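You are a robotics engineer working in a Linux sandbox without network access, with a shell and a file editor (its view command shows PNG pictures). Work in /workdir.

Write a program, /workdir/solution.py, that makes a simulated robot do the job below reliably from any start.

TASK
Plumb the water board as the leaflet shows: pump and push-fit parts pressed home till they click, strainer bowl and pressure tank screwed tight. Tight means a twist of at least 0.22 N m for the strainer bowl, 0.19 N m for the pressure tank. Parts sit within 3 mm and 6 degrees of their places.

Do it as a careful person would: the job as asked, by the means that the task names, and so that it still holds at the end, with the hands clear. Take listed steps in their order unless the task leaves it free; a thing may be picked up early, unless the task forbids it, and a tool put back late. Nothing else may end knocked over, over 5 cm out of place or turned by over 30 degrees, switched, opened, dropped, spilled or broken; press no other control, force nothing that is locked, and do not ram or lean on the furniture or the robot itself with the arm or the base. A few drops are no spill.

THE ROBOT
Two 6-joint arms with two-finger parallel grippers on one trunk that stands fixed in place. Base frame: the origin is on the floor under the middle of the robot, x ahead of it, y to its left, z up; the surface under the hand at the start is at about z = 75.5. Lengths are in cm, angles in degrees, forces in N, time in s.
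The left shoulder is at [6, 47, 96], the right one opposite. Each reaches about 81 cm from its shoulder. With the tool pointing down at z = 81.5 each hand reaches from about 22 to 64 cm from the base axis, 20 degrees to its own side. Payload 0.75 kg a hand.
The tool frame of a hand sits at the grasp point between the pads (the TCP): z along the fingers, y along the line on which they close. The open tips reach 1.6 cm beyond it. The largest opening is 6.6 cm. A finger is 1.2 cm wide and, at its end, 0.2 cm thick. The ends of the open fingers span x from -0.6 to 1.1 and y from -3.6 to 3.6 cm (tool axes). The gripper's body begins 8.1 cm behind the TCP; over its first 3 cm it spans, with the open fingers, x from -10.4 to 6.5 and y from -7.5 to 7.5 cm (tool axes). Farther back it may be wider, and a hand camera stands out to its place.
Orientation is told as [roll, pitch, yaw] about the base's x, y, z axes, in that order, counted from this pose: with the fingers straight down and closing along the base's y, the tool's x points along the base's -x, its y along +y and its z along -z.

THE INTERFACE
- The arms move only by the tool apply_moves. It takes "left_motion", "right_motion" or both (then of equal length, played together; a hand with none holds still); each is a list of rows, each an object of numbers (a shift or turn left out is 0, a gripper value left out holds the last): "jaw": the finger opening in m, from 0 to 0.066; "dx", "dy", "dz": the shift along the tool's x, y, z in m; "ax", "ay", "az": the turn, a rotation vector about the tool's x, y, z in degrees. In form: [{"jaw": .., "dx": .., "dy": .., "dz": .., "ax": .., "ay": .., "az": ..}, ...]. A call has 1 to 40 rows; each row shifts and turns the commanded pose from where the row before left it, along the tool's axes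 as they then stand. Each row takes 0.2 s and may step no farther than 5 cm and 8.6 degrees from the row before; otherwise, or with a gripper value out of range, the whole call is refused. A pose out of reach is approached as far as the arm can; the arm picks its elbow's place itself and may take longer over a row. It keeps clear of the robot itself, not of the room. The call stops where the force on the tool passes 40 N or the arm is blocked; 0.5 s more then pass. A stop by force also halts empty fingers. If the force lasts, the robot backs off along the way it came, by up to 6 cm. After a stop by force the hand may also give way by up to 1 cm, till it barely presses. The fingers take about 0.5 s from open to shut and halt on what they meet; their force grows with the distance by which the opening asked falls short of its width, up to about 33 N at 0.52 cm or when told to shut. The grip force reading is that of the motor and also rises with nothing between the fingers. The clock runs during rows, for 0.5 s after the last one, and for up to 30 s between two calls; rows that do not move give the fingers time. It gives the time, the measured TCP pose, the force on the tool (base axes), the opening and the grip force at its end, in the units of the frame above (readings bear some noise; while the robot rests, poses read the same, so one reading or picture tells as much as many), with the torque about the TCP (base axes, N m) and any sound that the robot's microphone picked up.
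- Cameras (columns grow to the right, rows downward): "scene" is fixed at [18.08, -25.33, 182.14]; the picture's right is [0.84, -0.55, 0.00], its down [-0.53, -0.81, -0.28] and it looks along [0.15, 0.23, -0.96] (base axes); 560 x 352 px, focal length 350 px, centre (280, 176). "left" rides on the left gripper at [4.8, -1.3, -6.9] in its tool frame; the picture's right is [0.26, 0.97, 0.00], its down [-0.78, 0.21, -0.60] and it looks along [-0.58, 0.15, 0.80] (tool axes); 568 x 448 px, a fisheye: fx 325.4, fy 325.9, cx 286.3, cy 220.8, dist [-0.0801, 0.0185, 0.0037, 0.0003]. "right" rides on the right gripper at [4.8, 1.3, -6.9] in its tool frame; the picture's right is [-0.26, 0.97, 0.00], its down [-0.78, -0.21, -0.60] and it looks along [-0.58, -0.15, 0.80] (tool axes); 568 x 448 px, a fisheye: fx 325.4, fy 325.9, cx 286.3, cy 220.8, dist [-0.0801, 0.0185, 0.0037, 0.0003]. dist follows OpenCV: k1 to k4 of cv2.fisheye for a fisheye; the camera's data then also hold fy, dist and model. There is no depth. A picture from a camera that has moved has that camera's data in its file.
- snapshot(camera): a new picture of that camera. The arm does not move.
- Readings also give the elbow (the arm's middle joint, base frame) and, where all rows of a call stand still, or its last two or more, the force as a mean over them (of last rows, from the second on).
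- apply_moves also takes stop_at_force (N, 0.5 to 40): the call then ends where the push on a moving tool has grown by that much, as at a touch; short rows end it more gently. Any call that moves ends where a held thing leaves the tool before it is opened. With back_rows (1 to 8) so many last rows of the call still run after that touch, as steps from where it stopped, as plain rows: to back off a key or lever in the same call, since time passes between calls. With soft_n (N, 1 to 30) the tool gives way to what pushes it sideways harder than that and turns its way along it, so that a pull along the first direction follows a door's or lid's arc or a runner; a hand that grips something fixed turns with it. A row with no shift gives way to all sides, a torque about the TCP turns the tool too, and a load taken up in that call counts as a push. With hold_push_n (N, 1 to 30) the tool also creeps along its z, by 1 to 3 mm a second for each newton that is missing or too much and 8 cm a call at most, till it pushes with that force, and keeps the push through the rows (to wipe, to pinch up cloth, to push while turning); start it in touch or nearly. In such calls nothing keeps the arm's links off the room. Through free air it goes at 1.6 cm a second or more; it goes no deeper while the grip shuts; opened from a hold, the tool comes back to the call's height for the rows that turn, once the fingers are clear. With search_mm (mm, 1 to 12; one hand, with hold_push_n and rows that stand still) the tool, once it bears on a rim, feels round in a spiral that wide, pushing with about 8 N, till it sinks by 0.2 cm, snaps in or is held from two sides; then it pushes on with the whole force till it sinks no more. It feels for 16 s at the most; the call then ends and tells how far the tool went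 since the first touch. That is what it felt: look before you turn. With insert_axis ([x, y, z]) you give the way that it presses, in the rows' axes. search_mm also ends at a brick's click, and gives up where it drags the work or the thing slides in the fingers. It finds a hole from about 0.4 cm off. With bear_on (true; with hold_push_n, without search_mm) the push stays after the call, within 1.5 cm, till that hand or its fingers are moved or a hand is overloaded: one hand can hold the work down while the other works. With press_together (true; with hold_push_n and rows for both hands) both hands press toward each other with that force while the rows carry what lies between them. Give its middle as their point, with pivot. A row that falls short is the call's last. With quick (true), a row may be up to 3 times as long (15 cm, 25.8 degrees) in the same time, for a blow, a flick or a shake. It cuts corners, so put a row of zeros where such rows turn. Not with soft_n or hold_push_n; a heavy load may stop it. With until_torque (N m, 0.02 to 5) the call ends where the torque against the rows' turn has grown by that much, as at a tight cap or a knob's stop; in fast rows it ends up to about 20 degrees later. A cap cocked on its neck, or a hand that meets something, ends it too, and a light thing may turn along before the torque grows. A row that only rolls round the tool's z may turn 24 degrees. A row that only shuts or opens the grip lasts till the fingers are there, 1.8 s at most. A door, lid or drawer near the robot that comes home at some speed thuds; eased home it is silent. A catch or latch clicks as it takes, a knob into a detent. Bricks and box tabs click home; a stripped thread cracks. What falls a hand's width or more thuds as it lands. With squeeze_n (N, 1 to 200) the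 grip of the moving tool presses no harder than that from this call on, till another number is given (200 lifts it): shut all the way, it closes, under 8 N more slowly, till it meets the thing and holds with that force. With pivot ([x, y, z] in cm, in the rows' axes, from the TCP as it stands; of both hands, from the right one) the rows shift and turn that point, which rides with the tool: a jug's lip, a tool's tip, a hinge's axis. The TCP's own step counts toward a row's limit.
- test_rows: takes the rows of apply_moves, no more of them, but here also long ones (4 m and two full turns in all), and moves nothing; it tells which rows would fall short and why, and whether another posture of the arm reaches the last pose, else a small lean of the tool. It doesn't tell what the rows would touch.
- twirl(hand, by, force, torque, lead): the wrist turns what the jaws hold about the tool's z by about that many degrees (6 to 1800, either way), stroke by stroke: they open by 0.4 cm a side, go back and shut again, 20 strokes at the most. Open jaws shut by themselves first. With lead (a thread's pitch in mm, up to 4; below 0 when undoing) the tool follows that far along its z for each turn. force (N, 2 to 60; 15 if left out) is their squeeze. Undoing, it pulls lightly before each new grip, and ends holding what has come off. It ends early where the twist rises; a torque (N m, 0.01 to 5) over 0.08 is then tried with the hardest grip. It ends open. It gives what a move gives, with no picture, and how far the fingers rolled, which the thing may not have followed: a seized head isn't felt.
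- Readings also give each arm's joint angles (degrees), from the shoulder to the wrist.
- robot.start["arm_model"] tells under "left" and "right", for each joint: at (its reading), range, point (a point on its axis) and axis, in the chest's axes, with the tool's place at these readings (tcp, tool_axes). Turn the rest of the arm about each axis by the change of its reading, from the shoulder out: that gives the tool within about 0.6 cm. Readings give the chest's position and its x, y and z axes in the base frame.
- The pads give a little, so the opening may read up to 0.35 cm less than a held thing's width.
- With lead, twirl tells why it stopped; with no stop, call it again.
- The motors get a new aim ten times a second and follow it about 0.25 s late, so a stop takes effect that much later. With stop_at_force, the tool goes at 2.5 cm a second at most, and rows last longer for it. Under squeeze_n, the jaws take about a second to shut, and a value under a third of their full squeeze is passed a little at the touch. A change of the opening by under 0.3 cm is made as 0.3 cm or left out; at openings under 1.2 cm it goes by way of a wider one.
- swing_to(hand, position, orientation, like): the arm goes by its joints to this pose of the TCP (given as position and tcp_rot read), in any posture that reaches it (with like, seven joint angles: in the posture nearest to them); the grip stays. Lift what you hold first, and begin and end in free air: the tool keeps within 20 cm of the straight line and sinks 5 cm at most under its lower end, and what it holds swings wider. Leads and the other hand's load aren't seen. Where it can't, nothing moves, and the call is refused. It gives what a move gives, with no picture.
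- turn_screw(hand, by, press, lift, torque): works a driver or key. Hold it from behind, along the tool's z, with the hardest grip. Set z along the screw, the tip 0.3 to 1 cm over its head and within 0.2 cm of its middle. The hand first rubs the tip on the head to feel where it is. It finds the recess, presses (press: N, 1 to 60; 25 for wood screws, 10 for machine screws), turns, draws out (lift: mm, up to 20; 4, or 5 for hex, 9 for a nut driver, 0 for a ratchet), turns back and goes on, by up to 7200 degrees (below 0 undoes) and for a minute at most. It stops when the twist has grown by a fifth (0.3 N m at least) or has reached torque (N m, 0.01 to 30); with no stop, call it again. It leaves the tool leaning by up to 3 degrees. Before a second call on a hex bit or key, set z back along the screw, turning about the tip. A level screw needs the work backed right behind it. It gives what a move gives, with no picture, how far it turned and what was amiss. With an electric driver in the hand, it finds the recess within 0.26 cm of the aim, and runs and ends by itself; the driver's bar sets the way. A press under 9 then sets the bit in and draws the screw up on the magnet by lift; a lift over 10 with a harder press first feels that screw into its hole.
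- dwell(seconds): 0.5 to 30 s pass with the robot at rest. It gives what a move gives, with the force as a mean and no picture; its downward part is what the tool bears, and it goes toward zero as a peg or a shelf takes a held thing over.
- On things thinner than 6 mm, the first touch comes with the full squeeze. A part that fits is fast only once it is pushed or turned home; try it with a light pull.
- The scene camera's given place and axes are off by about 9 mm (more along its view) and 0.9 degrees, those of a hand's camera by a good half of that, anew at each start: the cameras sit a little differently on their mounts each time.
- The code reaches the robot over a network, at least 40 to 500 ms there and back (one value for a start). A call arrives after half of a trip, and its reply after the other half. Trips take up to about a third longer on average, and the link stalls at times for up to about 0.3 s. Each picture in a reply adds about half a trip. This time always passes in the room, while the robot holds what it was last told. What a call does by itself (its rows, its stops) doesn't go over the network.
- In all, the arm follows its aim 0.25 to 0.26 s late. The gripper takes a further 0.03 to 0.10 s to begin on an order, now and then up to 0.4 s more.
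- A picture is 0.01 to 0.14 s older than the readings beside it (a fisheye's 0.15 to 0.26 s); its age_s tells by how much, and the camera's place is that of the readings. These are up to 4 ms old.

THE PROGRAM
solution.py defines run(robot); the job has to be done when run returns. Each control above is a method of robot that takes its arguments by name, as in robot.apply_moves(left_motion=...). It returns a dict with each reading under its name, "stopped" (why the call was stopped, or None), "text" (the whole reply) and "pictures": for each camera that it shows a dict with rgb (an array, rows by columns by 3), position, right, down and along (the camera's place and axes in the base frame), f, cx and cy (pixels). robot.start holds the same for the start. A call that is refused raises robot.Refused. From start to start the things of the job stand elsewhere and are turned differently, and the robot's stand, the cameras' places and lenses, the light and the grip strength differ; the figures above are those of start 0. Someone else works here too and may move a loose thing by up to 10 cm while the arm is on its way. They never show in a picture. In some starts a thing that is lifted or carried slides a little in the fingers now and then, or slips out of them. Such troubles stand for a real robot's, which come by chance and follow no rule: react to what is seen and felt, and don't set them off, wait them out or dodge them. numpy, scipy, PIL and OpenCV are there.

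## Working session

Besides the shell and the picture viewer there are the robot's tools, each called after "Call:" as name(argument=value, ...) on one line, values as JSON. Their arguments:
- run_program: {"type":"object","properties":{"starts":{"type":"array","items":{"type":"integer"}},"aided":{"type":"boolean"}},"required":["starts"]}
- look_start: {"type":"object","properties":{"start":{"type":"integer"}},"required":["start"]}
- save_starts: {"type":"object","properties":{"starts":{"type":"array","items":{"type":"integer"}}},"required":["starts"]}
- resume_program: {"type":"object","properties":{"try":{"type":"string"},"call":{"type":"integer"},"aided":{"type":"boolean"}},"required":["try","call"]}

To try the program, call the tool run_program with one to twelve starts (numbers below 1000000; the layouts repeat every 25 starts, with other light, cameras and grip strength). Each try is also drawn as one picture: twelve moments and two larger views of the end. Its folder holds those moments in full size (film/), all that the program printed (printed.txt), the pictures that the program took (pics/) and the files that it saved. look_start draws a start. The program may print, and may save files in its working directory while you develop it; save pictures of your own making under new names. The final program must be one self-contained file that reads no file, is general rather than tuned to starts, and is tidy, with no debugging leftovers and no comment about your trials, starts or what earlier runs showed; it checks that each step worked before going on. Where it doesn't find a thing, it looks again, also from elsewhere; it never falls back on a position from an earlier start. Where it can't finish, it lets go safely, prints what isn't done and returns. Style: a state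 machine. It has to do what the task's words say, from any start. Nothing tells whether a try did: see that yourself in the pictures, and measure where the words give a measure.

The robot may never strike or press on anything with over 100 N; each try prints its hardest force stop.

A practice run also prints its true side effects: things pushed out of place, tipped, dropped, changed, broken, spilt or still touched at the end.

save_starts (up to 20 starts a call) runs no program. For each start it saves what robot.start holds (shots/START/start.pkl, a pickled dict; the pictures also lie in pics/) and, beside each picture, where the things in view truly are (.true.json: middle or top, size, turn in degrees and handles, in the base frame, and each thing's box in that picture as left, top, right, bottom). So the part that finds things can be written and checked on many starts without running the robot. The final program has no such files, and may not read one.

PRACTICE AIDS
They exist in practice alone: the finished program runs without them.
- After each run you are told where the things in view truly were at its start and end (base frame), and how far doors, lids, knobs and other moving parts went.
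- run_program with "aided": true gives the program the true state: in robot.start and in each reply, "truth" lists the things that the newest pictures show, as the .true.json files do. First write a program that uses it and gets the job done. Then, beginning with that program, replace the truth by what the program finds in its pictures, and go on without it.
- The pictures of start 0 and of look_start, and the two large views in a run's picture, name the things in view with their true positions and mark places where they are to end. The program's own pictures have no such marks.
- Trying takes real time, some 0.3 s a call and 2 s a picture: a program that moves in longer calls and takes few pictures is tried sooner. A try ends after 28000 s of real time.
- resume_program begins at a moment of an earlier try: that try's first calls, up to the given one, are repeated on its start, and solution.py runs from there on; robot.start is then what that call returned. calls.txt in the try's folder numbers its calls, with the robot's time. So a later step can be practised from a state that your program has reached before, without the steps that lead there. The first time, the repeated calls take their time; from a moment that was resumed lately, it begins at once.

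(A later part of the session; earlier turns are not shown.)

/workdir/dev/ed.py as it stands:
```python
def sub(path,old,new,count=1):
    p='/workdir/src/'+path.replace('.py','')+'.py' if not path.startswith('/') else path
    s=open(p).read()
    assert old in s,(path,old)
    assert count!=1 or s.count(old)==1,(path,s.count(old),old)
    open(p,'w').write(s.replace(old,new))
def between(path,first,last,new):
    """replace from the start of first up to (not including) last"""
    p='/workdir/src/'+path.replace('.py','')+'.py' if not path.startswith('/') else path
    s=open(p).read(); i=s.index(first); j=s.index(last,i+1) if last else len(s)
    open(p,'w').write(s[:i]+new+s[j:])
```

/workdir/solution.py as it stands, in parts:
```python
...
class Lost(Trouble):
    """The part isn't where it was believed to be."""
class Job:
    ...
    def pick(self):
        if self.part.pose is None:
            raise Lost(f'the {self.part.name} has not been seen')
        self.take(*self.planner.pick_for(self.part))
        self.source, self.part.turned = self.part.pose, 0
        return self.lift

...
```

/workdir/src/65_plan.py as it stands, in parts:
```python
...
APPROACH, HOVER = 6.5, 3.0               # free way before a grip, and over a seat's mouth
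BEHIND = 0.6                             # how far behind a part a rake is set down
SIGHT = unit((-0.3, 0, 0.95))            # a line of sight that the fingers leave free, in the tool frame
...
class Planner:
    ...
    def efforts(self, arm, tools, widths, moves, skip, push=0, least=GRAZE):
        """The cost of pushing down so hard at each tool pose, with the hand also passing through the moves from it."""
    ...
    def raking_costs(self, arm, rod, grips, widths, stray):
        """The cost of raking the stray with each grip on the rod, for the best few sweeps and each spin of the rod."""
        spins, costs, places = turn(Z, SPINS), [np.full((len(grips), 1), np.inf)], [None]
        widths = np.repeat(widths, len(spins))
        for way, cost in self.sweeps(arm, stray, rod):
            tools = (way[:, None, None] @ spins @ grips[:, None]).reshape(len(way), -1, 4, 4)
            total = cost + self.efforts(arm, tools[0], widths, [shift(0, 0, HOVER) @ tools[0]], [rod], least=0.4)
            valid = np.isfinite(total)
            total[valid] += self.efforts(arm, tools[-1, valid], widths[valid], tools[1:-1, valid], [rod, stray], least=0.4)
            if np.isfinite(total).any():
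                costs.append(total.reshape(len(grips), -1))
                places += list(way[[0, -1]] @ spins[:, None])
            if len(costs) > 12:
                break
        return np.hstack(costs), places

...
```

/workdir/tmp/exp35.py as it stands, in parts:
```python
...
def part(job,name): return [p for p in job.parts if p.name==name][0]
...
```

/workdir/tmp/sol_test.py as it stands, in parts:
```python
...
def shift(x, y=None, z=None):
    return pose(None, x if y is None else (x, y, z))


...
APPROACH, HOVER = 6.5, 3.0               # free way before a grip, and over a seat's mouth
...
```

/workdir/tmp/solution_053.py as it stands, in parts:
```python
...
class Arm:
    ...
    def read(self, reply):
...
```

```bash
cd /workdir; python3 - <<'E'
import sys; sys.path.insert(0,'dev')
from ed import *
sub('65_plan','''            total = cost + self.efforts(arm, tools[0], widths, [shift(0, 0, HOVER) @ tools[0]], [rod], least=0.4)
            valid = np.isfinite(total)
            total[valid] += self.efforts(arm, tools[-1, valid], widths[valid], tools[1:-1, valid], [rod, stray], least=0.4)
''','''            total = cost + self.efforts(arm, tools[0], widths, [shift(0, 0, HOVER) @ tools[0]], [rod], least=BEHIND)
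            valid = np.isfinite(total)
            end, between = tools[-1, valid], tools[1:-1, valid]
            total[valid] += self.efforts(arm, end, widths[valid], between, [rod, stray], least=BEHIND)
''')
sub('65_plan','''# how far behind a part a rake is set down''','''# how far a rake is set down behind a part, and the hand keeps from things''')
E
time python3 tmp/rk.py; python3 dev/build.py tmp/sol_new.py; awk 'length>120{print FILENAME": "FNR": "length}' tmp/sol_new.py; python3 -m pyflakes tmp/sol_new.py 2>&1 | head
```

```text
14 short link RAKE left fix 31.4 lean 0 z 4.6 q [ 33.  57.  62.   8.  20. -75.] start [66.2  6.9 74.7] by [ 0.  -6.6  0. ] tilt 45 17s
18 stop RAKE left fix 39.7 lean 10 z 5.7 q [ 20.  70.  39. -19.  20.  42.] start [81.  22.4 74.7] by [-4.7 -4.7  0. ] tilt 45 32s
10 screen RAKE left fix 30.3 lean 20 z 4.6 q [   5.   69.   45.   70.   19. -117.] start [82.  32.7 74.7] by [-3.3  5.7  0. ] tilt 45 10s
unused edges {'eye'}
never used: []
2884 lines; longest 120
python3.13: No module named pyflakes
real	1m3.363s
user	1m1.452s
sys	0m1.892s
```

```bash
cd /workdir; python3 - <<'E'
import ast,builtins,symtable
src=open('tmp/sol_new.py').read()
st=symtable.symtable(src,'s','exec')
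top={s.get_name() for s in st.get_symbols() if s.is_assigned() or s.is_imported() or s.is_namespace()}
def walk(t):
    for s in t.get_symbols():
        if s.is_global() and s.is_referenced() and s.get_name() not in top and not hasattr(builtins,s.get_name()): print('UNDEF',t.get_name(),s.get_name())
    for c in t.get_children(): walk(c)
walk(st)
E
grep -n "def edges" -A8 tmp/sol_new.py | head -40; diff tmp/solution_053.py tmp/sol_new.py | head -150; cat src/00_head.py
```

```text
167:    def edges(self, eye, spacing):
168-        """Points, tangents and steps along the rims and along the outline seen from the eye."""
169-        u, v = across(self.axis)
170-        found = []
171-        for radius, height, wanted in zip(self.radii, (0, self.length), self.rims):
172-            if wanted:
173-                count = int(np.clip(round(6.28 * radius / spacing / 4) * 4, 12, 64))
174-                t = np.linspace(0, 2 * np.pi, count, endpoint=False)[:, None]
175-                found.append((self.a + height * self.axis + radius * (np.cos(t) * u + np.sin(t) * v),
--
213:    def edges(self, eye, spacing):
214-        found = []
215-        for i, j in self.lines:
216-            line = self.corners[j] - self.corners[i]
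217-            count = int(min(round(norm(line) / spacing), 40))
218-            if count:
219-                found.append((self.corners[i] + (np.arange(count)[:, None] + 0.5) / count * line,
220-                              np.tile(unit(line), (count, 1)), norm(line) / count))
221-        return found
--
253:    def edges(self, eye):
254-        """Points, tangents, steps and trust of all edges that a fit may use."""
255-        found = [(p, t, np.full(len(p), step), np.full(len(p), s.trust))
256-                 for s in self.solids if s.trust > 0 for p, t, step in s.edges(eye, self.spacing)]
257-        return [np.concatenate(column) for column in zip(*found)]
258-
259-    def distance(self, points, within):
260-        """Distance of each point from the shape; exact only where it is under within."""
261-        result = np.array(np.broadcast_to(within, len(points)), float)
663c663,664
<                     Handle((0, 0, 1.4), Z, 1.18, 0.9, 0.5, PASS, 0.8)], two_ended=True)
---
>                     Handle((0, 0, 1.4), Z, 1.18, 0.9, 0.5, PASS, 0.8), Handle((0, 0, 5.7), Z, 1.18, 0.8, 6)],
>                    two_ended=True)
1115a1117,1120
> class NoGrip(Trouble):
>     """Neither hand can take a part where it lies."""
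> 
> 
1700c1705
<         free = (np.abs(spots - self.known[0].position - (7, 0, 0)) < (27, 60, 9)).all(1)
---
>         free = (np.abs(spots - self.known[0].position - (9, 0, 0)) < (29, 60, 9)).all(1)
1836a1842
> BEHIND = 0.6                             # how far a rake is set down behind a part, and the hand keeps from things
1970a1977,2026
>     def drifts(self, stray, rod):
>         """The shifts by which a stray part can slide to a handier place, the best first, with what each one gains."""
>         shifts = turn(Z, np.arange(0, 360, 15))[:, None, :3, 0] * np.arange(7)[:, None]
>         marks = carry(stray.pose, stray.shape.marks) + 2 * Z + shifts[:, :, None]
>         gaps = self.rig.gaps(np.insert(marks, 3, 0, -1), [stray, rod])
>         far = np.min([norm((stray.middle + shifts - arm.shoulder)[..., :2]) for arm in self.rig.arms], 0)
>         merits = 3 * np.minimum(gaps, 2) - np.maximum(far, 62)
>         gains = (merits - merits[:, :1]) * np.cumprod(gaps > np.minimum(gaps[:, :1] - 0.2, 1.8), 1)
>         best = cheapest(np.where(gains.max(1) > 0.8, -gains.max(1), np.inf), 12)
>         return [(shifts[k, gains[k].argmax()], gains[k].max()) for k in best]
> 
>     def sweeps(self, arm, stray, rod):
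>         """Yields the poses of a rod along each stroke that would rake the stray nearer, with a cost."""
>         radius = rod.handles[0].diameter / 2
>         core = np.array([(0, 0, z, radius) for z in np.arange(radius, 2 * rod.shape.middle[2], 0.8)])
>         foot = np.r_[stray.middle[:2], carry(stray.pose, stray.shape.marks)[:, 2].min() + 0.25]
>         for (drift, gain), tilt in itertools.product(self.drifts(stray, rod), (10, 20, 28, 36, 45)):
>             leaning = turn(Z, heading(stray.middle - arm.shoulder)) @ turn(Y, -tilt)
>             places = foot + radius * np.sin(np.radians(tilt)) * Z - np.outer(np.arange(0, 10, 0.2), unit(drift))
>             starts = translations(places) @ leaning
>             gaps = stray.distance(carry(starts, core[:, :3]).reshape(-1, 3), 2.0).reshape(len(starts), -1).min(1)
>             start = starts[(gaps > radius + BEHIND).argmax()]
>             way = translations(np.outer(np.linspace(0, 1, 5), drift + BEHIND * unit(drift))) @ start
>             if self.rig.gaps(placed(shift(0, 0, 0.5) @ way, core), [rod, stray]).min() > 0.5:
>                 yield way, 40 / gain + tilt / 10
> 
>     def raking_costs(self, arm, rod, grips, widths, stray):
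>         """The cost of raking the stray with each grip on the rod, for the best few sweeps and each spin of the rod."""
>         spins, costs, places = turn(Z, SPINS), [np.full((len(grips), 1), np.inf)], [None]
>         widths = np.repeat(widths, len(spins))
>         for way, cost in self.sweeps(arm, stray, rod):
>             tools = (way[:, None, None] @ spins @ grips[:, None]).reshape(len(way), -1, 4, 4)
>             total = cost + self.efforts(arm, tools[0], widths, [shift(0, 0, HOVER) @ tools[0]], [rod], least=BEHIND)
>             valid = np.isfinite(total)
>             end, between = tools[-1, valid], tools[1:-1, valid]
>             total[valid] += self.efforts(arm, end, widths[valid], between, [rod, stray], least=BEHIND)
>             if np.isfinite(total).any():
>                 costs.append(total.reshape(len(grips), -1))
>                 places += list(way[[0, -1]] @ spins[:, None])
>             if len(costs) > 12:
>                 break
>         return np.hstack(costs), places
> 
>     def is_handy(self, part):
>         """Whether a hand can take the part with some room to spare."""
>         with contextlib.suppress(NoGrip):
>             arm, grip, handle = self.pick_for(part)
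>             return self.pick_costs(arm, part, part.pose, Grips(part, grip[None], [handle]))[0] < 18
>         return False
> 
1976c2032
<             costs, places = self.fixing_costs(arm, part, grip[None], [handle.diameter])
---
>             costs, places = outlook.using_costs(arm, part, grip[None], [handle.diameter])
1997c2053
<     def pick_for(self, part):
---
>     def pick_for(self, part, stray=None):
1999c2055
<         outlook, picks, best = Outlook(self, part), [], (np.inf, None, None, None)
---
>         outlook, picks, best = Outlook(self, part, stray), [], (np.inf, None, None, None)
2018c2074
<             raise Trouble(f'no grip on the {part.name} is in reach')
---
>             raise NoGrip(f'no grip on the {part.name} is in reach')
2052,2053c2108,2112
<     def resting_place(self, arm, grip, width, outlook):
<         """The best place on the table or the board to lay the part down, for a better grip afterwards."""
---
>     def resting_place(self, arm, grip, width, outlook, busy=()):
>         """The best place on the table or the board to lay the part down, for a better grip afterwards.
> 
>         It keeps away from the busy points, where the hands have work to do in the meantime.
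>         """
2059a2119
>         crowding = 15 * np.exp(-(cdist(spots[:, :2], np.reshape(busy, (-1, 3))[:, :2]) / 8) ** 2).sum(1, keepdims=True)
2072c2132
<             costs = LAYING + awkwardness(arm.solve(places @ grip)) + arm.staleness(places @ grip)
---
>             costs = LAYING + crowding + awkwardness(arm.solve(places @ grip)) + arm.staleness(places @ grip)
2114c2174,2177
<     """What the rest of the way to its seat costs with a part, for each arm and each of the part's grips."""
---
>     """What the rest of the way to its seat costs with a part, for each arm and each of the part's grips.
> 
>     Given a stray, a part that neither hand can take, the way leads instead to raking that one nearer.
>     """
2116c2179
<     def __init__(self, planner, part):
---
>     def __init__(self, planner, part, stray=None):
2117a2181
>         self.using_costs = functools.partial(planner.raking_costs, stray=stray) if stray else planner.fixing_costs
2123c2187
<             costs[valid] += planner.fixing_costs(arm, part, grips.poses[chosen], grips.widths[chosen])[0].min(1)
---
>             costs[valid] += self.using_costs(arm, part, grips.poses[chosen], grips.widths[chosen])[0].min(1)
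2176a2241
> SWEEPS = 6                               # strokes with a rake before it is laid down again
2197a2263
>         self.stray, self.sweeps = None, 0
2232,2233c2298,2299
<     def look_at(self, place):
<         """Views of a place from five sides."""
---
>     def look_at(self, part, place):
>         """A survey, from five sides, of a place where the part may be."""
2236c2302
<         side = turn(Z, 137.5 * self.part.setbacks)[:3, 0]
---
>         side = turn(Z, 137.5 * part.setbacks)[:3, 0]
2242c2308
<         space = Body('unseen', Shape([upright(0, 0, -3, 1.5 * self.part.shape.reach, 11, WOOD)]), shift(target))
---
>         space = Body('unseen', Shape([upright(0, 0, -3, 1.5 * part.shape.reach, 11, WOOD)]), shift(target))
2246c2312,2313
<                     rig.travel(arm, self.planner.viewpoint(arm, target, (23, 28, 34), merit, [space], 6), OPEN)
---
>                     posture = self.planner.viewpoint(arm, target, (23, 28, 34), merit, [space], 6)
>                     rig.travel(arm, posture, None if arm.load else OPEN)
2248c2315,2317
<         return views
---
>                     if arm.load:
>                         views[-1].hand.append(copy.copy(arm.load))
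>         return Survey(views, [body for body in rig.bodies if body.pose is not None])
2284,2285c2353
<         views = self.look_at(self.last_seen)
<         survey = Survey(views, [body for body in self.rig.bodies if body.pose is not None])
---
>         survey = self.look_at(part, self.last_seen)
2288c2356
"""Plumbs the water board as its leaflet shows.

Lengths are in cm, angles in degrees, forces in N. A pose is a 4 x 4 matrix in the base frame.

The hand cameras place everything: solid models of the board and its parts are fitted to the edges
in their pictures. The same fits correct the arms' kinematics. A planner picks grips that both
reach and clear the surroundings, and a state machine works through the leaflet's steps.
"""
import collections
import contextlib
import copy
import functools
import itertools
import typing

import cv2
import numpy as np
from scipy.sparse.csgraph import dijkstra
from scipy.spatial import ConvexHull
from scipy.spatial.distance import cdist
from scipy.spatial.transform import Rotation

cv2.setNumThreads(1)
```

```bash
cd /workdir; python3 - <<'E'
import sys; sys.path.insert(0,'dev')
from ed import *
sub('70_job','''            raise Lost(f'the {self.part.name} has not been seen')
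''','''            raise Lost(f'the {self.part.name} has not been seen')
        if self.stray and self.stray.pose is None:
            return self.choose
''')
E
grep -n "__len__\|__bool__" src/*.py; grep -n "^class " src/*.py; python3 dev/build.py; cp solution.py tmp/solution_057.py; python3 -c "import solution; print(solution.run)"; grep -n "trace\|\.show(\|open(" solution.py
```

```text
src/40_fit.py:92:    def __len__(self):
src/20_solids.py:6:class Rod:
src/20_solids.py:51:class Hull:
src/20_solids.py:87:class Shape:
src/20_solids.py:171:class Body:
src/35_jobs.py:10:class Handle(typing.NamedTuple):
src/35_jobs.py:48:class Part(Body):
src/35_jobs.py:87:class Grips:
src/40_fit.py:11:class View:
src/40_fit.py:67:class Outline:
src/40_fit.py:155:class Fit:
src/50_arm.py:60:class Arm:
src/55_rig.py:7:class Trouble(Exception):
src/55_rig.py:11:class Halted(Trouble):
src/55_rig.py:15:class NoWay(Trouble):
src/55_rig.py:19:class NoGrip(Trouble):
src/55_rig.py:23:class Twisted(Halted):
src/55_rig.py:33:class Rig:
src/60_eyes.py:24:class Eyes:
src/62_find.py:43:class Survey:
src/65_plan.py:58:class Planner:
src/65_plan.py:335:class Outlook:
src/70_job.py:14:class Lost(Trouble):
src/70_job.py:18:class Job:
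unused edges {'eye'}
never used: []
2886 lines; longest 120
<function run at 0x7fdad7498860>
```

Call:
run_program(starts=[614,618,700,703,705,708,710,713,715,718,720,722])

```text
start 614: the program ran to its end; ended at 1277 s after 744 calls; force stops 0; side effects: none; picture: runs/057_start614/film.png
truly, at the start (base frame, cm): sealing ring middle [41.9, 36.3, 77.2], turned -88.0 degrees; strainer screen middle [31.5, 17.8, 76.0], turned -6.0 degrees; water pump middle [35.2, -34.1, 77.2], turned 146.0 degrees; strainer bowl middle [34.7, 39.5, 78.6], turned -88.0 degrees; long link pipe middle [52.9, -30.8, 77.0], turned -83.0 degrees; short link pipe middle [68.1, 10.4, 75.0], turned 171.0 degrees; pressure tank middle [72.4, -32.9, 76.8], turned -7.0 degrees; pressure gauge middle [31.6, 26.0, 76.4], turned -55.0 degrees; blanking stop middle [71.5, 31.5, 74.9], turned -119.0 degrees; riser pipe middle [50.1, 30.9, 77.5], turned -88.0 degrees; riser pipe middle [49.7, 41.2, 77.5], turned -88.0 degrees; riser pipe middle [49.9, 36.1, 77.5], turned -88.0 degrees; blue-handled stop valve middle [57.2, 36.3, 79.0], turned -88.0 degrees; red-handled stop valve middle [57.4, 31.1, 79.0], turned -88.0 degrees; green-handled stop valve middle [57.0, 41.5, 79.0], turned -88.0 degrees; parts board middle [46.4, 35.9, 75.9], turned -88.0 degrees
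truly, at the end (base frame, cm): sealing ring middle [41.0, 21.0, 78.0], turned -143.0 degrees; strainer screen middle [41.0, 21.0, 80.2], turned 9.0 degrees; water pump middle [43.5, 1.7, 78.7], turned -90.0 degrees; strainer bowl middle [41.0, 21.0, 80.6], turned -161.0 degrees; long link pipe middle [39.0, 10.5, 80.5], turned -90.0 degrees; short link pipe middle [51.7, 6.0, 80.5], turned 90.0 degrees; pressure tank middle [55.5, -6.5, 85.3], turned -38.0 degrees; pressure gauge middle [55.5, 0.8, 80.3], turned 178.0 degrees; blanking stop middle [55.5, -12.8, 79.6], turned 68.0 degrees; riser pipe middle [55.5, 22.0, 81.0], turned -95.0 degrees; riser pipe middle [55.5, 16.8, 81.0], turned -114.0 degrees; riser pipe middle [55.5, 11.6, 81.0], turned -120.0 degrees; blue-handled stop valve middle [54.8, 22.0, 85.2], turned -89.0 degrees; red-handled stop valve middle [54.8, 16.8, 85.2], turned -88.0 degrees; green-handled stop valve middle [54.8, 11.6, 85.2], turned -89.0 degrees; parts board middle [46.4, 35.9, 75.9], turned -88.0 degrees
The water board is plumbed.

start 618: the program ran to its end; ended at 1786 s after 893 calls; force stops 1, the hardest at 40 N; side effects: none; picture: runs/057_start618/film.png
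truly, at the start (base frame, cm): sealing ring middle [42.4, 18.4, 77.2], turned -88.0 degrees; strainer screen middle [59.6, 30.5, 76.0], turned 145.0 degrees; water pump middle [35.5, -44.5, 77.2], turned -83.0 degrees; strainer bowl middle [35.3, 21.7, 78.6], turned -88.0 degrees; long link pipe middle [47.7, -47.7, 77.0], turned -94.0 degrees; short link pipe middle [69.0, -42.9, 75.0], turned 32.0 degrees; pressure tank middle [72.6, -25.9, 76.8], turned 175.0 degrees; pressure gauge middle [41.9, 33.3, 76.4], turned -71.0 degrees; blanking stop middle [70.8, 17.1, 74.9], turned 68.0 degrees; riser pipe middle [50.6, 13.0, 77.5], turned -88.0 degrees; riser pipe middle [50.2, 23.4, 77.5], turned -88.0 degrees; riser pipe middle [50.4, 18.2, 77.5], turned -88.0 degrees; blue-handled stop valve middle [57.8, 18.5, 79.0], turned -88.0 degrees; red-handled stop valve middle [58.0, 13.3, 79.0], turned -88.0 degrees; green-handled stop valve middle [57.6, 23.7, 79.0], turned -88.0 degrees; parts board middle [46.9, 18.1, 75.9], turned -88.0 degrees
truly, at the end (base frame, cm): sealing ring middle [41.0, 1.0, 78.0], turned 105.0 degrees; strainer screen middle [41.0, 1.0, 80.2], turned 109.0 degrees; water pump middle [43.5, -18.3, 78.7], turned -90.0 degrees; strainer bowl middle [41.0, 1.0, 80.6], turned -128.0 degrees; long link pipe middle [39.0, -9.5, 80.5], turned -90.0 degrees; short link pipe middle [51.8, -14.0, 80.5], turned -90.0 degrees; pressure tank middle [55.5, -26.5, 85.3], turned 61.0 degrees; pressure gauge middle [55.5, -19.2, 80.3], turned -110.0 degrees; blanking stop middle [55.5, -32.8, 79.6], turned -28.0 degrees; riser pipe middle [55.5, 2.0, 81.0], turned -69.0 degrees; riser pipe middle [55.5, -3.2, 81.0], turned -45.0 degrees; riser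 pipe middle [55.5, -8.4, 81.0], turned -107.0 degrees; blue-handled stop valve middle [54.8, 2.0, 85.2], turned -91.0 degrees; red-handled stop valve middle [54.8, -3.2, 85.2], turned -92.0 degrees; green-handled stop valve middle [54.8, -8.4, 85.2], turned -92.0 degrees; parts board middle [53.6, -48.1, 75.1], turned -94.0 degrees
Setback at the bowl: the left arm stopped in row 8 (left hand): the force on the tool passed its limit at 40 N (the readings are from after the stop); the commanded pose is now the measured one
Setback at the stop: the fingers met something at the stop
Setback at the gauge: the gauge is not in its place
The water board is plumbed.

start 700: the program ran to its end; ended at 1205 s after 749 calls; force stops 1, the hardest at 40 N; side effects: none; picture: runs/057_start700/film.png
truly, at the start (base frame, cm): sealing ring middle [38.0, 33.0, 77.2], turned -90.0 degrees; strainer screen middle [46.2, 22.2, 76.0], turned -139.0 degrees; water pump middle [32.1, -33.2, 77.2], turned -70.0 degrees; strainer bowl middle [31.0, 36.5, 78.6], turned -90.0 degrees; long link pipe middle [49.1, -37.1, 77.0], turned -83.0 degrees; short link pipe middle [57.7, -31.5, 77.0], turned -83.0 degrees; pressure tank middle [64.8, -24.3, 76.8], turned -35.0 degrees; pressure gauge middle [39.3, 47.3, 76.4], turned -74.0 degrees; blanking stop middle [53.1, 48.1, 74.9], turned 56.0 degrees; riser pipe middle [46.0, 27.3, 77.5], turned -90.0 degrees; riser pipe middle [46.0, 37.7, 77.5], turned -90.0 degrees; riser pipe middle [46.0, 32.5, 77.5], turned -90.0 degrees; blue-handled stop valve middle [53.3, 32.5, 79.0], turned -90.0 degrees; red-handled stop valve middle [53.3, 27.3, 79.0], turned -90.0 degrees; green-handled stop valve middle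 [53.3, 37.7, 79.0], turned -90.0 degrees; parts board middle [42.5, 32.5, 75.9], turned -90.0 degrees
truly, at the end (base frame, cm): sealing ring middle [36.0, 15.9, 78.0], turned -154.0 degrees; strainer screen middle [36.0, 16.0, 80.2], turned -98.0 degrees; water pump middle [38.5, -3.3, 78.7], turned -90.0 degrees; strainer bowl middle [36.0, 16.0, 80.6], turned -161.0 degrees; long link pipe middle [34.0, 5.5, 80.5], turned 90.0 degrees; short link pipe middle [46.7, 1.0, 80.5], turned -90.0 degrees; pressure tank middle [50.5, -11.5, 85.3], turned -159.0 degrees; pressure gauge middle [50.5, -4.2, 80.3], turned 26.0 degrees; blanking stop middle [50.5, -17.8, 79.6], turned 49.0 degrees; riser pipe middle [50.5, 17.0, 81.0], turned -99.0 degrees; riser pipe middle [50.5, 11.8, 81.0], turned -117.0 degrees; riser pipe middle [50.5, 6.6, 81.0], turned -19.0 degrees; blue-handled stop valve middle [49.8, 17.0, 85.2], turned -88.0 degrees; red-handled stop valve middle [49.8, 11.8, 85.2], turned -89.0 degrees; green-handled stop valve middle [49.8, 6.6, 85.2], turned -91.0 degrees; parts board middle [42.4, 32.5, 75.9], turned -90.0 degrees
The water board is plumbed.

start 703: the program ran to its end; ended at 2922 s after 1576 calls; force stops 49, the hardest at 58 N; side effects: none; picture: runs/057_start703/film.png
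truly, at the start (base frame, cm): sealing ring middle [43.0, 18.0, 77.2], turned -90.0 degrees; strainer screen middle [66.3, 6.9, 76.0], turned 105.0 degrees; water pump middle [35.4, -49.7, 77.2], turned -98.0 degrees; strainer bowl middle [36.0, 21.5, 78.6], turned -90.0 degrees; long link pipe middle [32.2, -33.4, 75.0], turned -97.0 degrees; short link pipe middle [57.7, -43.0, 77.0], turned -90.0 degrees; pressure tank middle [62.5, -36.8, 77.3], turned -49.0 degrees; pressure gauge middle [31.1, -4.1, 76.4], turned -75.0 degrees; blanking stop middle [50.0, 28.6, 74.9], turned 7.0 degrees; riser pipe middle [51.0, 12.3, 77.5], turned -90.0 degrees; riser pipe middle [51.0, 22.7, 77.5], turned -90.0 degrees; riser pipe middle [51.0, 17.5, 77.5], turned -90.0 degrees; blue-handled stop valve middle [58.3, 17.5, 79.0], turned -90.0 degrees; red-handled stop valve middle [58.3, 12.3, 79.0], turned -90.0 degrees; green-handled stop valve middle [58.3, 22.7, 79.0], turned -90.0 degrees; parts board middle [47.5, 17.5, 75.9], turned -90.0 degrees
truly, at the end (base frame, cm): sealing ring middle [41.0, 0.9, 78.0], turned 140.0 degrees; strainer screen middle [41.0, 1.0, 80.2], turned 149.0 degrees; water pump middle [43.5, -18.3, 78.7], turned -90.0 degrees; strainer bowl middle [41.0, 1.0, 80.6], turned -130.0 degrees; long link pipe middle [39.0, -9.5, 80.5], turned -90.0 degrees; short link pipe middle [51.8, -14.0, 80.5], turned -90.0 degrees; pressure tank middle [55.5, -26.5, 85.3], turned -61.0 degrees; pressure gauge middle [55.5, -19.2, 80.3], turned -22.0 degrees; blanking stop middle [55.5, -32.8, 79.6], turned 51.0 degrees; riser pipe middle [51.0, 12.3, 77.5], turned -90.0 degrees; riser pipe middle [51.0, 22.7, 77.5], turned -90.0 degrees; riser pipe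 middle [37.0, -48.9, 77.1], turned 46.0 degrees; blue-handled stop valve middle [58.4, 17.5, 79.0], turned -90.0 degrees; red-handled stop valve middle [58.3, 12.3, 79.0], turned -90.0 degrees; green-handled stop valve middle [58.4, 22.7, 79.0], turned -90.0 degrees; parts board middle [54.5, -47.5, 75.1], turned -90.0 degrees
Setback at the bowl: the left arm stopped in row 3 (left hand): the force on the tool passed its limit at 40 N (the readings are from after the stop); the commanded pose is now the measured one
Setback at the gauge: the gauge is not in its place
Setback at the gauge: the gauge did not click
Setback at the gauge: the right arm stopped in row 8 (right hand): the force on the tool passed its limit at 40 N (the readings are from after the stop); the commanded pose is now the measured one
Setback at the gauge: the right arm stopped in row 3 (right hand): the force on the tool passed its limit at 58 N (the readings are from after the stop); the commanded pose is now the measured one
Setback at the gauge: the right arm stopped in row 3 (right hand): the force on the tool passed its limit at 46 N (the readings are from after the stop); the commanded pose is now the measured one
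Setback at the gauge: the right arm stopped in row 3 (right hand): the force on the tool passed its limit at 46 N (the readings are from after the stop); the commanded pose is now the measured one
Setback at the gauge: the right arm stopped in row 3 (right hand): the force on the tool passed its limit at 48 N (the readings are from after the stop); the commanded pose is now the measured one
Setback at the green riser: the fingers missed the green riser
Setback at the green riser: the green riser did not click
Setback at the green riser: the green riser did not click
Setback at the green riser: the green riser did not click
Setback at the green riser: the green riser did not click
Setback at the green riser: the green riser did not click
Setback at the green riser: the green riser did not click
Setback at the green riser: the green riser did not click
Setback at the green riser: the green riser did not click
Setback at the green riser: the green riser does not go in
Not done: green riser, red riser, blue riser, green valve, red valve, blue valve (the green riser does not go in).

start 705: the program ran to its end; ended at 1472 s after 826 calls; force stops 2, the hardest at 48 N; side effects: none; picture: runs/057_start705/film.png
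truly, at the start (base frame, cm): sealing ring middle [43.4, 18.9, 77.2], turned -93.0 degrees; strainer screen middle [64.5, 12.2, 76.0], turned -63.0 degrees; water pump middle [35.1, -50.3, 77.2], turned -85.0 degrees; strainer bowl middle [36.6, 22.8, 78.6], turned -93.0 degrees; long link pipe middle [32.1, -27.3, 75.0], turned 83.0 degrees; short link pipe middle [67.4, -47.5, 76.6], turned 174.0 degrees; pressure tank middle [70.2, -31.8, 76.8], turned -5.0 degrees; pressure gauge middle [67.8, 34.7, 76.4], turned -159.0 degrees; blanking stop middle [33.8, 4.2, 74.9], turned 124.0 degrees; riser pipe middle [51.1, 12.8, 77.5], turned -93.0 degrees; riser pipe middle [51.7, 23.2, 77.5], turned -93.0 degrees; riser pipe middle [51.4, 18.0, 77.5], turned -93.0 degrees; blue-handled stop valve middle [58.7, 17.6, 79.0], turned -93.0 degrees; red-handled stop valve middle [58.4, 12.4, 79.0], turned -93.0 degrees; green-handled stop valve middle [59.0, 22.8, 79.0], turned -93.0 degrees
truly, at the end (base frame, cm): sealing ring middle [41.0, 1.0, 78.0], turned 125.0 degrees; strainer screen middle [41.0, 1.1, 80.2], turned -56.0 degrees; water pump middle [43.5, -18.3, 78.7], turned -90.0 degrees; strainer bowl middle [41.0, 1.0, 80.6], turned -154.0 degrees; long link pipe middle [34.2, -22.9, 76.6], turned 90.0 degrees; short link pipe middle [51.7, -14.0, 80.5], turned -90.0 degrees; pressure tank middle [70.2, -31.8, 76.8], turned -5.0 degrees; pressure gauge middle [67.8, 34.7, 76.4], turned -159.0 degrees; blanking stop middle [33.8, 4.2, 74.9], turned 124.0 degrees; riser pipe middle [51.1, 12.8, 77.5], turned -93.0 degrees; riser pipe middle [51.7, 23.2, 77.5], turned -93.0 degrees; riser pipe middle [51.4, 18.0, 77.5], turned -93.0 degrees; blue-handled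 stop valve middle [58.7, 17.6, 79.0], turned -93.0 degrees; red-handled stop valve middle [58.5, 12.4, 79.0], turned -92.0 degrees; green-handled stop valve middle [59.0, 22.8, 79.0], turned -93.0 degrees; parts board middle [54.1, -45.9, 75.1], turned -93.0 degrees
Setback at the screen: the screen is not in its place
Setback at the bowl: the left arm stopped in row 9 (left hand): the force on the tool passed its limit at 40 N (the readings are from after the stop); the commanded pose is now the measured one
Setback at the long link: the right arm stopped in row 4 (right hand): the held thing left the tool; the commanded pose is now the measured one
Setback at the long link: the fingers missed the long link
Setback at the long link: the fingers missed the long link
Setback at the long link: the long link is not in its place
Setback at the long link: the right arm stopped in row 2 (right hand): the force on the tool passed its limit at 48 N (the readings are from after the stop); the commanded pose is now the measured one
Setback at the long link: the long link has not been seen
Setback at the long link: the long link is not in its place
Setback at the long link: the fingers missed the long link
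Setback at the long link: the long link has not been seen
Setback at the long link: the long link is not in its place
Setback at the long link: the fingers missed the long link
Setback at the long link: the fingers missed the long link
Setback at the long link: the fingers missed the long link
Not done: long link, tank, stop, gauge, green riser, red riser, blue riser, green valve, red valve, blue valve (the fingers missed the long link).

start 708: the program ran to its end; ended at 1545 s after 811 calls; force stops 0; side effects: none; picture: runs/057_start708/film.png
truly, at the start (base frame, cm): sealing ring middle [39.6, 32.6, 77.2], turned -90.0 degrees; strainer screen middle [65.4, 12.4, 76.0], turned -143.0 degrees; water pump middle [35.0, -34.7, 77.2], turned 85.0 degrees; strainer bowl middle [32.6, 36.1, 78.6], turned -90.0 degrees; long link pipe middle [48.4, -31.6, 77.0], turned -84.0 degrees; short link pipe middle [57.1, -26.2, 77.0], turned -84.0 degrees; pressure tank middle [71.6, -28.8, 76.8], turned 38.0 degrees; pressure gauge middle [66.7, 25.7, 76.4], turned 122.0 degrees; blanking stop middle [50.9, 47.2, 74.9], turned 67.0 degrees; riser pipe middle [47.6, 26.9, 77.5], turned -90.0 degrees; riser pipe middle [47.6, 37.3, 77.5], turned -90.0 degrees; riser pipe middle [47.6, 32.1, 77.5], turned -90.0 degrees; blue-handled stop valve middle [54.9, 32.1, 79.0], turned -90.0 degrees; red-handled stop valve middle [54.9, 26.9, 79.0], turned -90.0 degrees; green-handled stop valve middle [54.9, 37.3, 79.0], turned -90.0 degrees; parts board middle [44.1, 32.1, 75.9], turned -90.0 degrees
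truly, at the end (base frame, cm): sealing ring middle [41.0, 15.9, 78.0], turned -122.0 degrees; strainer screen middle [41.1, 16.0, 80.2], turned -90.0 degrees; water pump middle [43.5, -3.3, 78.7], turned -90.0 degrees; strainer bowl middle [41.0, 16.0, 80.6], turned -161.0 degrees; long link pipe middle [39.0, 5.5, 80.5], turned 90.0 degrees; short link pipe middle [51.7, 1.0, 80.5], turned -90.0 degrees; pressure tank middle [55.5, -11.5, 85.3], turned 125.0 degrees; pressure gauge middle [55.5, -4.2, 80.3], turned 131.0 degrees; blanking stop middle [55.5, -17.8, 79.6], turned 30.0 degrees; riser pipe middle [55.5, 17.0, 81.0], turned -89.0 degrees; riser pipe middle [55.5, 11.8, 81.0], turned 156.0 degrees; riser pipe middle [55.5, 6.6, 81.0], turned 148.0 degrees; blue-handled stop valve middle [54.8, 17.0, 85.2], turned -90.0 degrees; red-handled stop valve middle [54.8, 11.8, 85.2], turned -88.0 degrees; green-handled stop valve middle [54.8, 6.6, 85.2], turned -93.0 degrees; parts board middle [44.1, 32.1, 75.9], turned -90.0 degrees
The water board is plumbed.

start 710: the program ran to its end; ended at 1649 s after 809 calls; force stops 1, the hardest at 40 N; side effects: none; picture: runs/057_start710/film.png
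truly, at the start (base frame, cm): sealing ring middle [43.5, 41.2, 77.2], turned -92.0 degrees; strainer screen middle [76.9, 31.7, 76.0], turned 59.0 degrees; water pump middle [34.8, -31.5, 77.2], turned -77.0 degrees; strainer bowl middle [36.6, 44.9, 78.6], turned -92.0 degrees; long link pipe middle [37.7, -12.8, 76.6], turned 130.0 degrees; short link pipe middle [65.5, -32.2, 76.8], turned -38.0 degrees; pressure tank middle [64.0, -14.5, 77.2], turned -43.0 degrees; pressure gauge middle [65.8, 26.8, 76.4], turned -23.0 degrees; blanking stop middle [31.7, 27.8, 74.9], turned -18.0 degrees; riser pipe middle [51.3, 35.3, 77.5], turned -92.0 degrees; riser pipe middle [51.6, 45.7, 77.5], turned -92.0 degrees; riser pipe middle [51.5, 40.5, 77.5], turned -92.0 degrees; blue-handled stop valve middle [58.8, 40.3, 79.0], turned -92.0 degrees; red-handled stop valve middle [58.7, 35.1, 79.0], turned -92.0 degrees; green-handled stop valve middle [59.0, 45.5, 79.0], turned -92.0 degrees; parts board middle [48.0, 40.6, 75.9], turned -92.0 degrees
truly, at the end (base frame, cm): sealing ring middle [41.0, 21.1, 78.0], turned -111.0 degrees; strainer screen middle [40.9, 21.0, 80.2], turned 148.0 degrees; water pump middle [43.5, 1.7, 78.7], turned -90.0 degrees; strainer bowl middle [41.0, 21.0, 80.6], turned 177.0 degrees; long link pipe middle [39.0, 10.5, 80.5], turned 90.0 degrees; short link pipe middle [51.7, 6.0, 80.5], turned -90.0 degrees; pressure tank middle [55.5, -6.5, 85.3], turned -73.0 degrees; pressure gauge middle [55.5, 0.8, 80.3], turned -61.0 degrees; blanking stop middle [55.5, -12.8, 79.6], turned 46.0 degrees; riser pipe middle [55.5, 22.0, 81.0], turned -169.0 degrees; riser pipe middle [55.5, 16.8, 81.0], turned -131.0 degrees; riser pipe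 middle [55.5, 11.6, 81.0], turned 174.0 degrees; blue-handled stop valve middle [54.8, 22.0, 85.2], turned -89.0 degrees; red-handled stop valve middle [54.8, 16.8, 85.2], turned -88.0 degrees; green-handled stop valve middle [54.8, 11.6, 85.2], turned -90.0 degrees; parts board middle [48.0, 40.6, 75.9], turned -92.0 degrees
Setback at the long link: the right arm stopped in row 7 (right hand): the held thing left the tool; the commanded pose is now the measured one
Setback at the blue riser: the blue riser is not in its place
The water board is plumbed.

start 713: the program ran to its end; ended at 1510 s after 794 calls; force stops 0; side effects: none; picture: runs/057_start713/film.png
truly, at the start (base frame, cm): sealing ring middle [43.0, 38.0, 77.2], turned -90.0 degrees; strainer screen middle [31.1, 16.7, 76.0], turned -34.0 degrees; water pump middle [33.8, -27.4, 77.2], turned 125.0 degrees; strainer bowl middle [36.0, 41.5, 78.6], turned -90.0 degrees; long link pipe middle [52.0, -33.5, 77.0], turned -77.0 degrees; short link pipe middle [62.7, -11.2, 76.6], turned 19.0 degrees; pressure tank middle [71.6, -32.7, 76.8], turned 7.0 degrees; pressure gauge middle [42.2, 52.3, 76.4], turned 134.0 degrees; blanking stop middle [71.1, 37.3, 74.9], turned 67.0 degrees; riser pipe middle [51.0, 32.3, 77.5], turned -90.0 degrees; riser pipe middle [51.0, 42.7, 77.5], turned -90.0 degrees; riser pipe middle [51.0, 37.5, 77.5], turned -90.0 degrees; blue-handled stop valve middle [58.3, 37.5, 79.0], turned -90.0 degrees; red-handled stop valve middle [58.3, 32.3, 79.0], turned -90.0 degrees; green-handled stop valve middle [58.3, 42.7, 79.0], turned -90.0 degrees; parts board middle [47.5, 37.5, 75.9], turned -90.0 degrees
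truly, at the end (base frame, cm): sealing ring middle [40.9, 21.0, 78.0], turned -144.0 degrees; strainer screen middle [41.0, 21.1, 80.2], turned -36.0 degrees; water pump middle [43.5, 1.7, 78.7], turned -90.0 degrees; strainer bowl middle [41.0, 21.0, 80.6], turned -167.0 degrees; long link pipe middle [39.0, 10.5, 80.5], turned -90.0 degrees; short link pipe middle [51.7, 6.0, 80.5], turned -90.0 degrees; pressure tank middle [55.5, -6.5, 85.3], turned -51.0 degrees; pressure gauge middle [55.5, 0.8, 80.3], turned -121.0 degrees; blanking stop middle [55.5, -12.8, 79.6], turned 3.0 degrees; riser pipe middle [55.5, 22.0, 81.0], turned -102.0 degrees; riser pipe middle [55.5, 16.8, 81.0], turned -120.0 degrees; riser pipe middle [55.5, 11.6, 81.0], turned -114.0 degrees; blue-handled stop valve middle [54.8, 22.0, 85.2], turned -90.0 degrees; red-handled stop valve middle [54.8, 16.8, 85.2], turned -88.0 degrees; green-handled stop valve middle [54.8, 11.6, 85.2], turned -88.0 degrees; parts board middle [47.5, 37.5, 75.9], turned -90.0 degrees
Setback at the short link: the fingers missed the short link
The water board is plumbed.

start 715: the program ran to its end; ended at 1385 s after 792 calls; force stops 0; side effects: none; picture: runs/057_start715/film.png
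truly, at the start (base frame, cm): sealing ring middle [43.6, 33.2, 77.2], turned -88.0 degrees; strainer screen middle [30.3, -13.9, 76.0], turned -129.0 degrees; water pump middle [35.6, -36.1, 77.2], turned -83.0 degrees; strainer bowl middle [36.5, 36.5, 78.6], turned -88.0 degrees; long link pipe middle [50.4, -39.1, 77.0], turned -72.0 degrees; short link pipe middle [66.6, -18.8, 75.0], turned -115.0 degrees; pressure tank middle [71.1, -38.6, 76.8], turned -7.0 degrees; pressure gauge middle [65.7, 15.4, 76.4], turned -69.0 degrees; blanking stop middle [76.0, 42.0, 74.9], turned 165.0 degrees; riser pipe middle [51.8, 27.7, 77.5], turned -88.0 degrees; riser pipe middle [51.5, 38.1, 77.5], turned -88.0 degrees; riser pipe middle [51.6, 32.9, 77.5], turned -88.0 degrees; blue-handled stop valve middle [59.0, 33.1, 79.0], turned -88.0 degrees; red-handled stop valve middle [59.1, 27.9, 79.0], turned -88.0 degrees; green-handled stop valve middle [58.8, 38.3, 79.0], turned -88.0 degrees; parts board middle [48.1, 32.8, 75.9], turned -88.0 degrees
truly, at the end (base frame, cm): sealing ring middle [41.0, 16.0, 78.0], turned -143.0 degrees; strainer screen middle [41.0, 16.0, 80.2], turned -24.0 degrees; water pump middle [43.5, -3.3, 78.7], turned -90.0 degrees; strainer bowl middle [41.0, 16.0, 80.6], turned -178.0 degrees; long link pipe middle [39.0, 5.5, 80.5], turned 90.0 degrees; short link pipe middle [51.8, 1.0, 80.5], turned -90.0 degrees; pressure tank middle [55.5, -11.5, 85.3], turned -145.0 degrees; pressure gauge middle [55.5, -4.2, 80.3], turned -83.0 degrees; blanking stop middle [55.5, -17.8, 79.6], turned 121.0 degrees; riser pipe middle [55.5, 17.0, 81.0], turned -96.0 degrees; riser pipe middle [55.5, 11.8, 81.0], turned 171.0 degrees; riser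 pipe middle [55.5, 6.6, 81.0], turned -32.0 degrees; blue-handled stop valve middle [54.8, 17.0, 85.2], turned -89.0 degrees; red-handled stop valve middle [54.8, 11.8, 85.2], turned -88.0 degrees; green-handled stop valve middle [54.8, 6.6, 85.2], turned -89.0 degrees; parts board middle [48.2, 32.8, 75.9], turned -88.0 degrees
The water board is plumbed.

start 718: the program ran to its end; ended at 2051 s after 1324 calls; force stops 0; side effects: none; picture: runs/057_start718/film.png
truly, at the start (base frame, cm): sealing ring middle [42.4, 18.4, 77.2], turned -88.0 degrees; strainer screen middle [59.6, 30.5, 76.0], turned 145.0 degrees; water pump middle [35.5, -44.5, 77.2], turned -83.0 degrees; strainer bowl middle [35.3, 21.7, 78.6], turned -88.0 degrees; long link pipe middle [47.7, -47.7, 77.0], turned -94.0 degrees; short link pipe middle [69.0, -42.9, 75.0], turned 32.0 degrees; pressure tank middle [72.6, -25.9, 76.8], turned 175.0 degrees; pressure gauge middle [41.9, 33.3, 76.4], turned -71.0 degrees; blanking stop middle [70.8, 17.1, 74.9], turned 68.0 degrees; riser pipe middle [50.6, 13.0, 77.5], turned -88.0 degrees; riser pipe middle [50.2, 23.4, 77.5], turned -88.0 degrees; riser pipe middle [50.4, 18.2, 77.5], turned -88.0 degrees; blue-handled stop valve middle [57.8, 18.5, 79.0], turned -88.0 degrees; red-handled stop valve middle [58.0, 13.3, 79.0], turned -88.0 degrees; green-handled stop valve middle [57.6, 23.7, 79.0], turned -88.0 degrees; parts board middle [46.9, 18.1, 75.9], turned -88.0 degrees
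truly, at the end (base frame, cm): sealing ring middle [41.0, 1.0, 78.0], turned 81.0 degrees; strainer screen middle [41.0, 1.0, 80.2], turned 110.0 degrees; water pump middle [43.5, -18.3, 78.7], turned -90.0 degrees; strainer bowl middle [41.0, 1.0, 80.6], turned 86.0 degrees; long link pipe middle [39.0, -9.5, 80.5], turned -90.0 degrees; short link pipe middle [51.7, -14.0, 80.5], turned -90.0 degrees; pressure tank middle [55.5, -26.5, 85.3], turned 47.0 degrees; pressure gauge middle [55.5, -19.2, 80.2], turned -25.0 degrees; blanking stop middle [55.5, -32.8, 79.6], turned 43.0 degrees; riser pipe middle [55.5, 2.0, 81.0], turned -47.0 degrees; riser pipe middle [55.5, -3.2, 81.0], turned -40.0 degrees; riser pipe middle [55.5, -8.4, 81.0], turned -105.0 degrees; blue-handled stop valve middle [54.8, 2.0, 85.2], turned -91.0 degrees; red-handled stop valve middle [54.8, -3.2, 85.2], turned -92.0 degrees; green-handled stop valve middle [54.8, -8.4, 85.2], turned -92.0 degrees; parts board middle [53.6, -48.1, 75.1], turned -94.0 degrees
Setback at the pump: the pump is not in its place
Setback at the gauge: the gauge does not go in
Setback at the gauge: the gauge does not go in
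The water board is plumbed.

start 720: the program ran to its end; ended at 1193 s after 743 calls; force stops 0; side effects: none; picture: runs/057_start720/film.png
truly, at the start (base frame, cm): sealing ring middle [43.0, 38.0, 77.2], turned -90.0 degrees; strainer screen middle [40.8, 53.7, 76.0], turned -140.0 degrees; water pump middle [37.0, -27.9, 77.2], turned -68.0 degrees; strainer bowl middle [36.0, 41.5, 78.6], turned -90.0 degrees; long link pipe middle [51.9, -32.8, 77.0], turned -78.0 degrees; short link pipe middle [66.1, -11.4, 75.0], turned 152.0 degrees; pressure tank middle [72.0, -35.2, 76.8], turned 1.0 degrees; pressure gauge middle [60.6, 50.4, 76.4], turned 171.0 degrees; blanking stop middle [31.4, 15.5, 74.9], turned -16.0 degrees; riser pipe middle [51.0, 32.3, 77.5], turned -90.0 degrees; riser pipe middle [51.0, 42.7, 77.5], turned -90.0 degrees; riser pipe middle [51.0, 37.5, 77.5], turned -90.0 degrees; blue-handled stop valve middle [58.3, 37.5, 79.0], turned -90.0 degrees; red-handled stop valve middle [58.3, 32.3, 79.0], turned -90.0 degrees; green-handled stop valve middle [58.3, 42.7, 79.0], turned -90.0 degrees; parts board middle [47.5, 37.5, 75.9], turned -90.0 degrees
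truly, at the end (base frame, cm): sealing ring middle [41.0, 21.0, 78.0], turned -148.0 degrees; strainer screen middle [41.0, 21.0, 80.2], turned 170.0 degrees; water pump middle [43.5, 1.7, 78.7], turned -90.0 degrees; strainer bowl middle [41.0, 21.0, 80.6], turned -166.0 degrees; long link pipe middle [39.0, 10.5, 80.5], turned -90.0 degrees; short link pipe middle [51.7, 6.0, 80.5], turned -90.0 degrees; pressure tank middle [55.5, -6.5, 85.3], turned -47.0 degrees; pressure gauge middle [55.5, 0.8, 80.3], turned -177.0 degrees; blanking stop middle [55.5, -12.8, 79.6], turned 35.0 degrees; riser pipe middle [55.5, 22.0, 81.0], turned -37.0 degrees; riser pipe middle [55.5, 16.8, 81.0], turned -113.0 degrees; riser pipe middle [55.5, 11.6, 81.0], turned -40.0 degrees; blue-handled stop valve middle [54.8, 22.0, 85.2], turned -89.0 degrees; red-handled stop valve middle [54.8, 16.8, 85.2], turned -89.0 degrees; green-handled stop valve middle [54.8, 11.6, 85.2], turned -90.0 degrees; parts board middle [47.5, 37.5, 75.9], turned -90.0 degrees
Setback at the blue riser: the blue riser is not in its place
The water board is plumbed.

start 722: the program ran to its end; ended at 1535 s after 948 calls; force stops 0; side effects: none; picture: runs/057_start722/film.png
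truly, at the start (base frame, cm): sealing ring middle [43.0, 38.0, 77.2], turned -90.0 degrees; strainer screen middle [64.3, 21.9, 76.0], turned -146.0 degrees; water pump middle [35.4, -31.7, 77.2], turned 174.0 degrees; strainer bowl middle [36.0, 41.5, 78.6], turned -90.0 degrees; long link pipe middle [35.9, -17.1, 75.0], turned -28.0 degrees; short link pipe middle [64.9, -15.1, 75.0], turned 26.0 degrees; pressure tank middle [67.2, -29.8, 76.8], turned -5.0 degrees; pressure gauge middle [39.1, 54.2, 76.4], turned -74.0 degrees; blanking stop middle [62.8, 16.1, 74.9], turned -39.0 degrees; riser pipe middle [51.0, 32.3, 77.5], turned -90.0 degrees; riser pipe middle [51.0, 42.7, 77.5], turned -90.0 degrees; riser pipe middle [51.0, 37.5, 77.5], turned -90.0 degrees; blue-handled stop valve middle [58.3, 37.5, 79.0], turned -90.0 degrees; red-handled stop valve middle [58.3, 32.3, 79.0], turned -90.0 degrees; green-handled stop valve middle [58.3, 42.7, 79.0], turned -90.0 degrees; parts board middle [47.5, 37.5, 75.9], turned -90.0 degrees
truly, at the end (base frame, cm): sealing ring middle [41.1, 21.0, 78.0], turned -120.0 degrees; strainer screen middle [41.0, 21.0, 80.2], turned 131.0 degrees; water pump middle [43.5, 1.7, 78.7], turned -90.0 degrees; strainer bowl middle [41.0, 21.0, 80.6], turned 179.0 degrees; long link pipe middle [39.0, 10.5, 80.5], turned 90.0 degrees; short link pipe middle [51.7, 6.0, 80.5], turned 90.0 degrees; pressure tank middle [55.5, -6.5, 85.3], turned -109.0 degrees; pressure gauge middle [55.5, 0.8, 80.3], turned 30.0 degrees; blanking stop middle [55.5, -12.8, 79.6], turned -133.0 degrees; riser pipe middle [55.5, 22.0, 81.0], turned -101.0 degrees; riser pipe middle [55.5, 16.8, 81.0], turned -114.0 degrees; riser pipe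 middle [55.5, 11.6, 81.0], turned -119.0 degrees; blue-handled stop valve middle [54.8, 22.0, 85.2], turned -89.0 degrees; red-handled stop valve middle [54.8, 16.8, 85.2], turned -88.0 degrees; green-handled stop valve middle [54.8, 11.6, 85.2], turned -88.0 degrees; parts board middle [47.5, 37.5, 75.9], turned -90.0 degrees
Setback at the stop: the fingers met something at the stop
Setback at the stop: the fingers met something at the stop
The water board is plumbed.
```

```bash
cd /workdir; ls runs/057_start703 runs/057_start705; head -5 runs/057_start705/calls.txt | cut -c1-300; grep -n "stopped\|left the tool" runs/057_start705/calls.txt | cut -c1-200 | head; ls runs/057_start705/pics | wc -l; for r in runs/05[3-7]_*; do echo $r $(wc -l < $r/calls.txt) $(stat -c %y $r/calls.txt | cut -c12-19) $(stat -c %w $r | cut -c12-19); done
```

```text
runs/057_start703:
calls.txt
film
film.png
pics
printed.txt
solution.py

runs/057_start705:
calls.txt
film
film.png
pics
printed.txt
solution.py
1 0.1 s snapshot
2 0.9 s swing_to
3 2.9 s apply_moves
4 3.0 s snapshot
5 4.9 s apply_moves
604
runs/053_start500 900 00:00:00 23:57:19
runs/053_start501 734 00:00:00 23:57:10
runs/053_start502 766 00:00:00 23:56:29
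runs/053_start503 764 00:00:00 23:56:24
runs/053_start504 736 00:00:00 23:58:12
runs/053_start505 841 00:00:00 23:56:29
runs/053_start506 798 00:00:00 23:57:11
runs/053_start507 766 00:00:00 23:57:19
runs/053_start508 801 00:00:00 23:58:17
runs/053_start509 725 00:00:00 23:58:01
runs/053_start521 904 00:00:00 23:58:12
runs/053_start523 753 00:00:00 23:56:28
runs/054_start610 790 00:00:00 01:25:59
runs/054_start611 832 00:00:00 01:26:00
runs/054_start612 1343 00:00:00 01:25:59
runs/054_start613 846 00:00:00 01:27:31
runs/054_start614 344 00:00:00 01:26:00
runs/054_start615 918 00:00:00 01:26:35
runs/054_start616 737 00:00:00 01:27:28
runs/054_start617 882 00:00:00 01:26:43
runs/054_start618 605 00:00:00 01:26:42
runs/054_start619 891 00:00:00 01:26:41
runs/054_start620 754 00:00:00 01:27:29
runs/054_start624 799 00:00:00 01:27:20
runs/055_start410 320 00:00:00 03:36:25
runs/056_start614 620 00:00:00 04:03:35
runs/057_start614 744 00:00:00 05:10:18
runs/057_start618 893 00:00:00 05:08:19
runs/057_start700 749 00:00:00 05:09:18
runs/057_start703 1576 00:00:00 05:10:14
runs/057_start705 826 00:00:00 05:09:18
runs/057_start708 811 00:00:00 05:10:18
runs/057_start710 809 00:00:00 05:08:19
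runs/057_start713 794 00:00:00 05:08:19
runs/057_start715 792 00:00:00 05:09:19
runs/057_start718 1324 00:00:00 05:10:19
runs/057_start720 743 00:00:00 05:08:18
runs/057_start722 948 00:00:00 05:09:15
```

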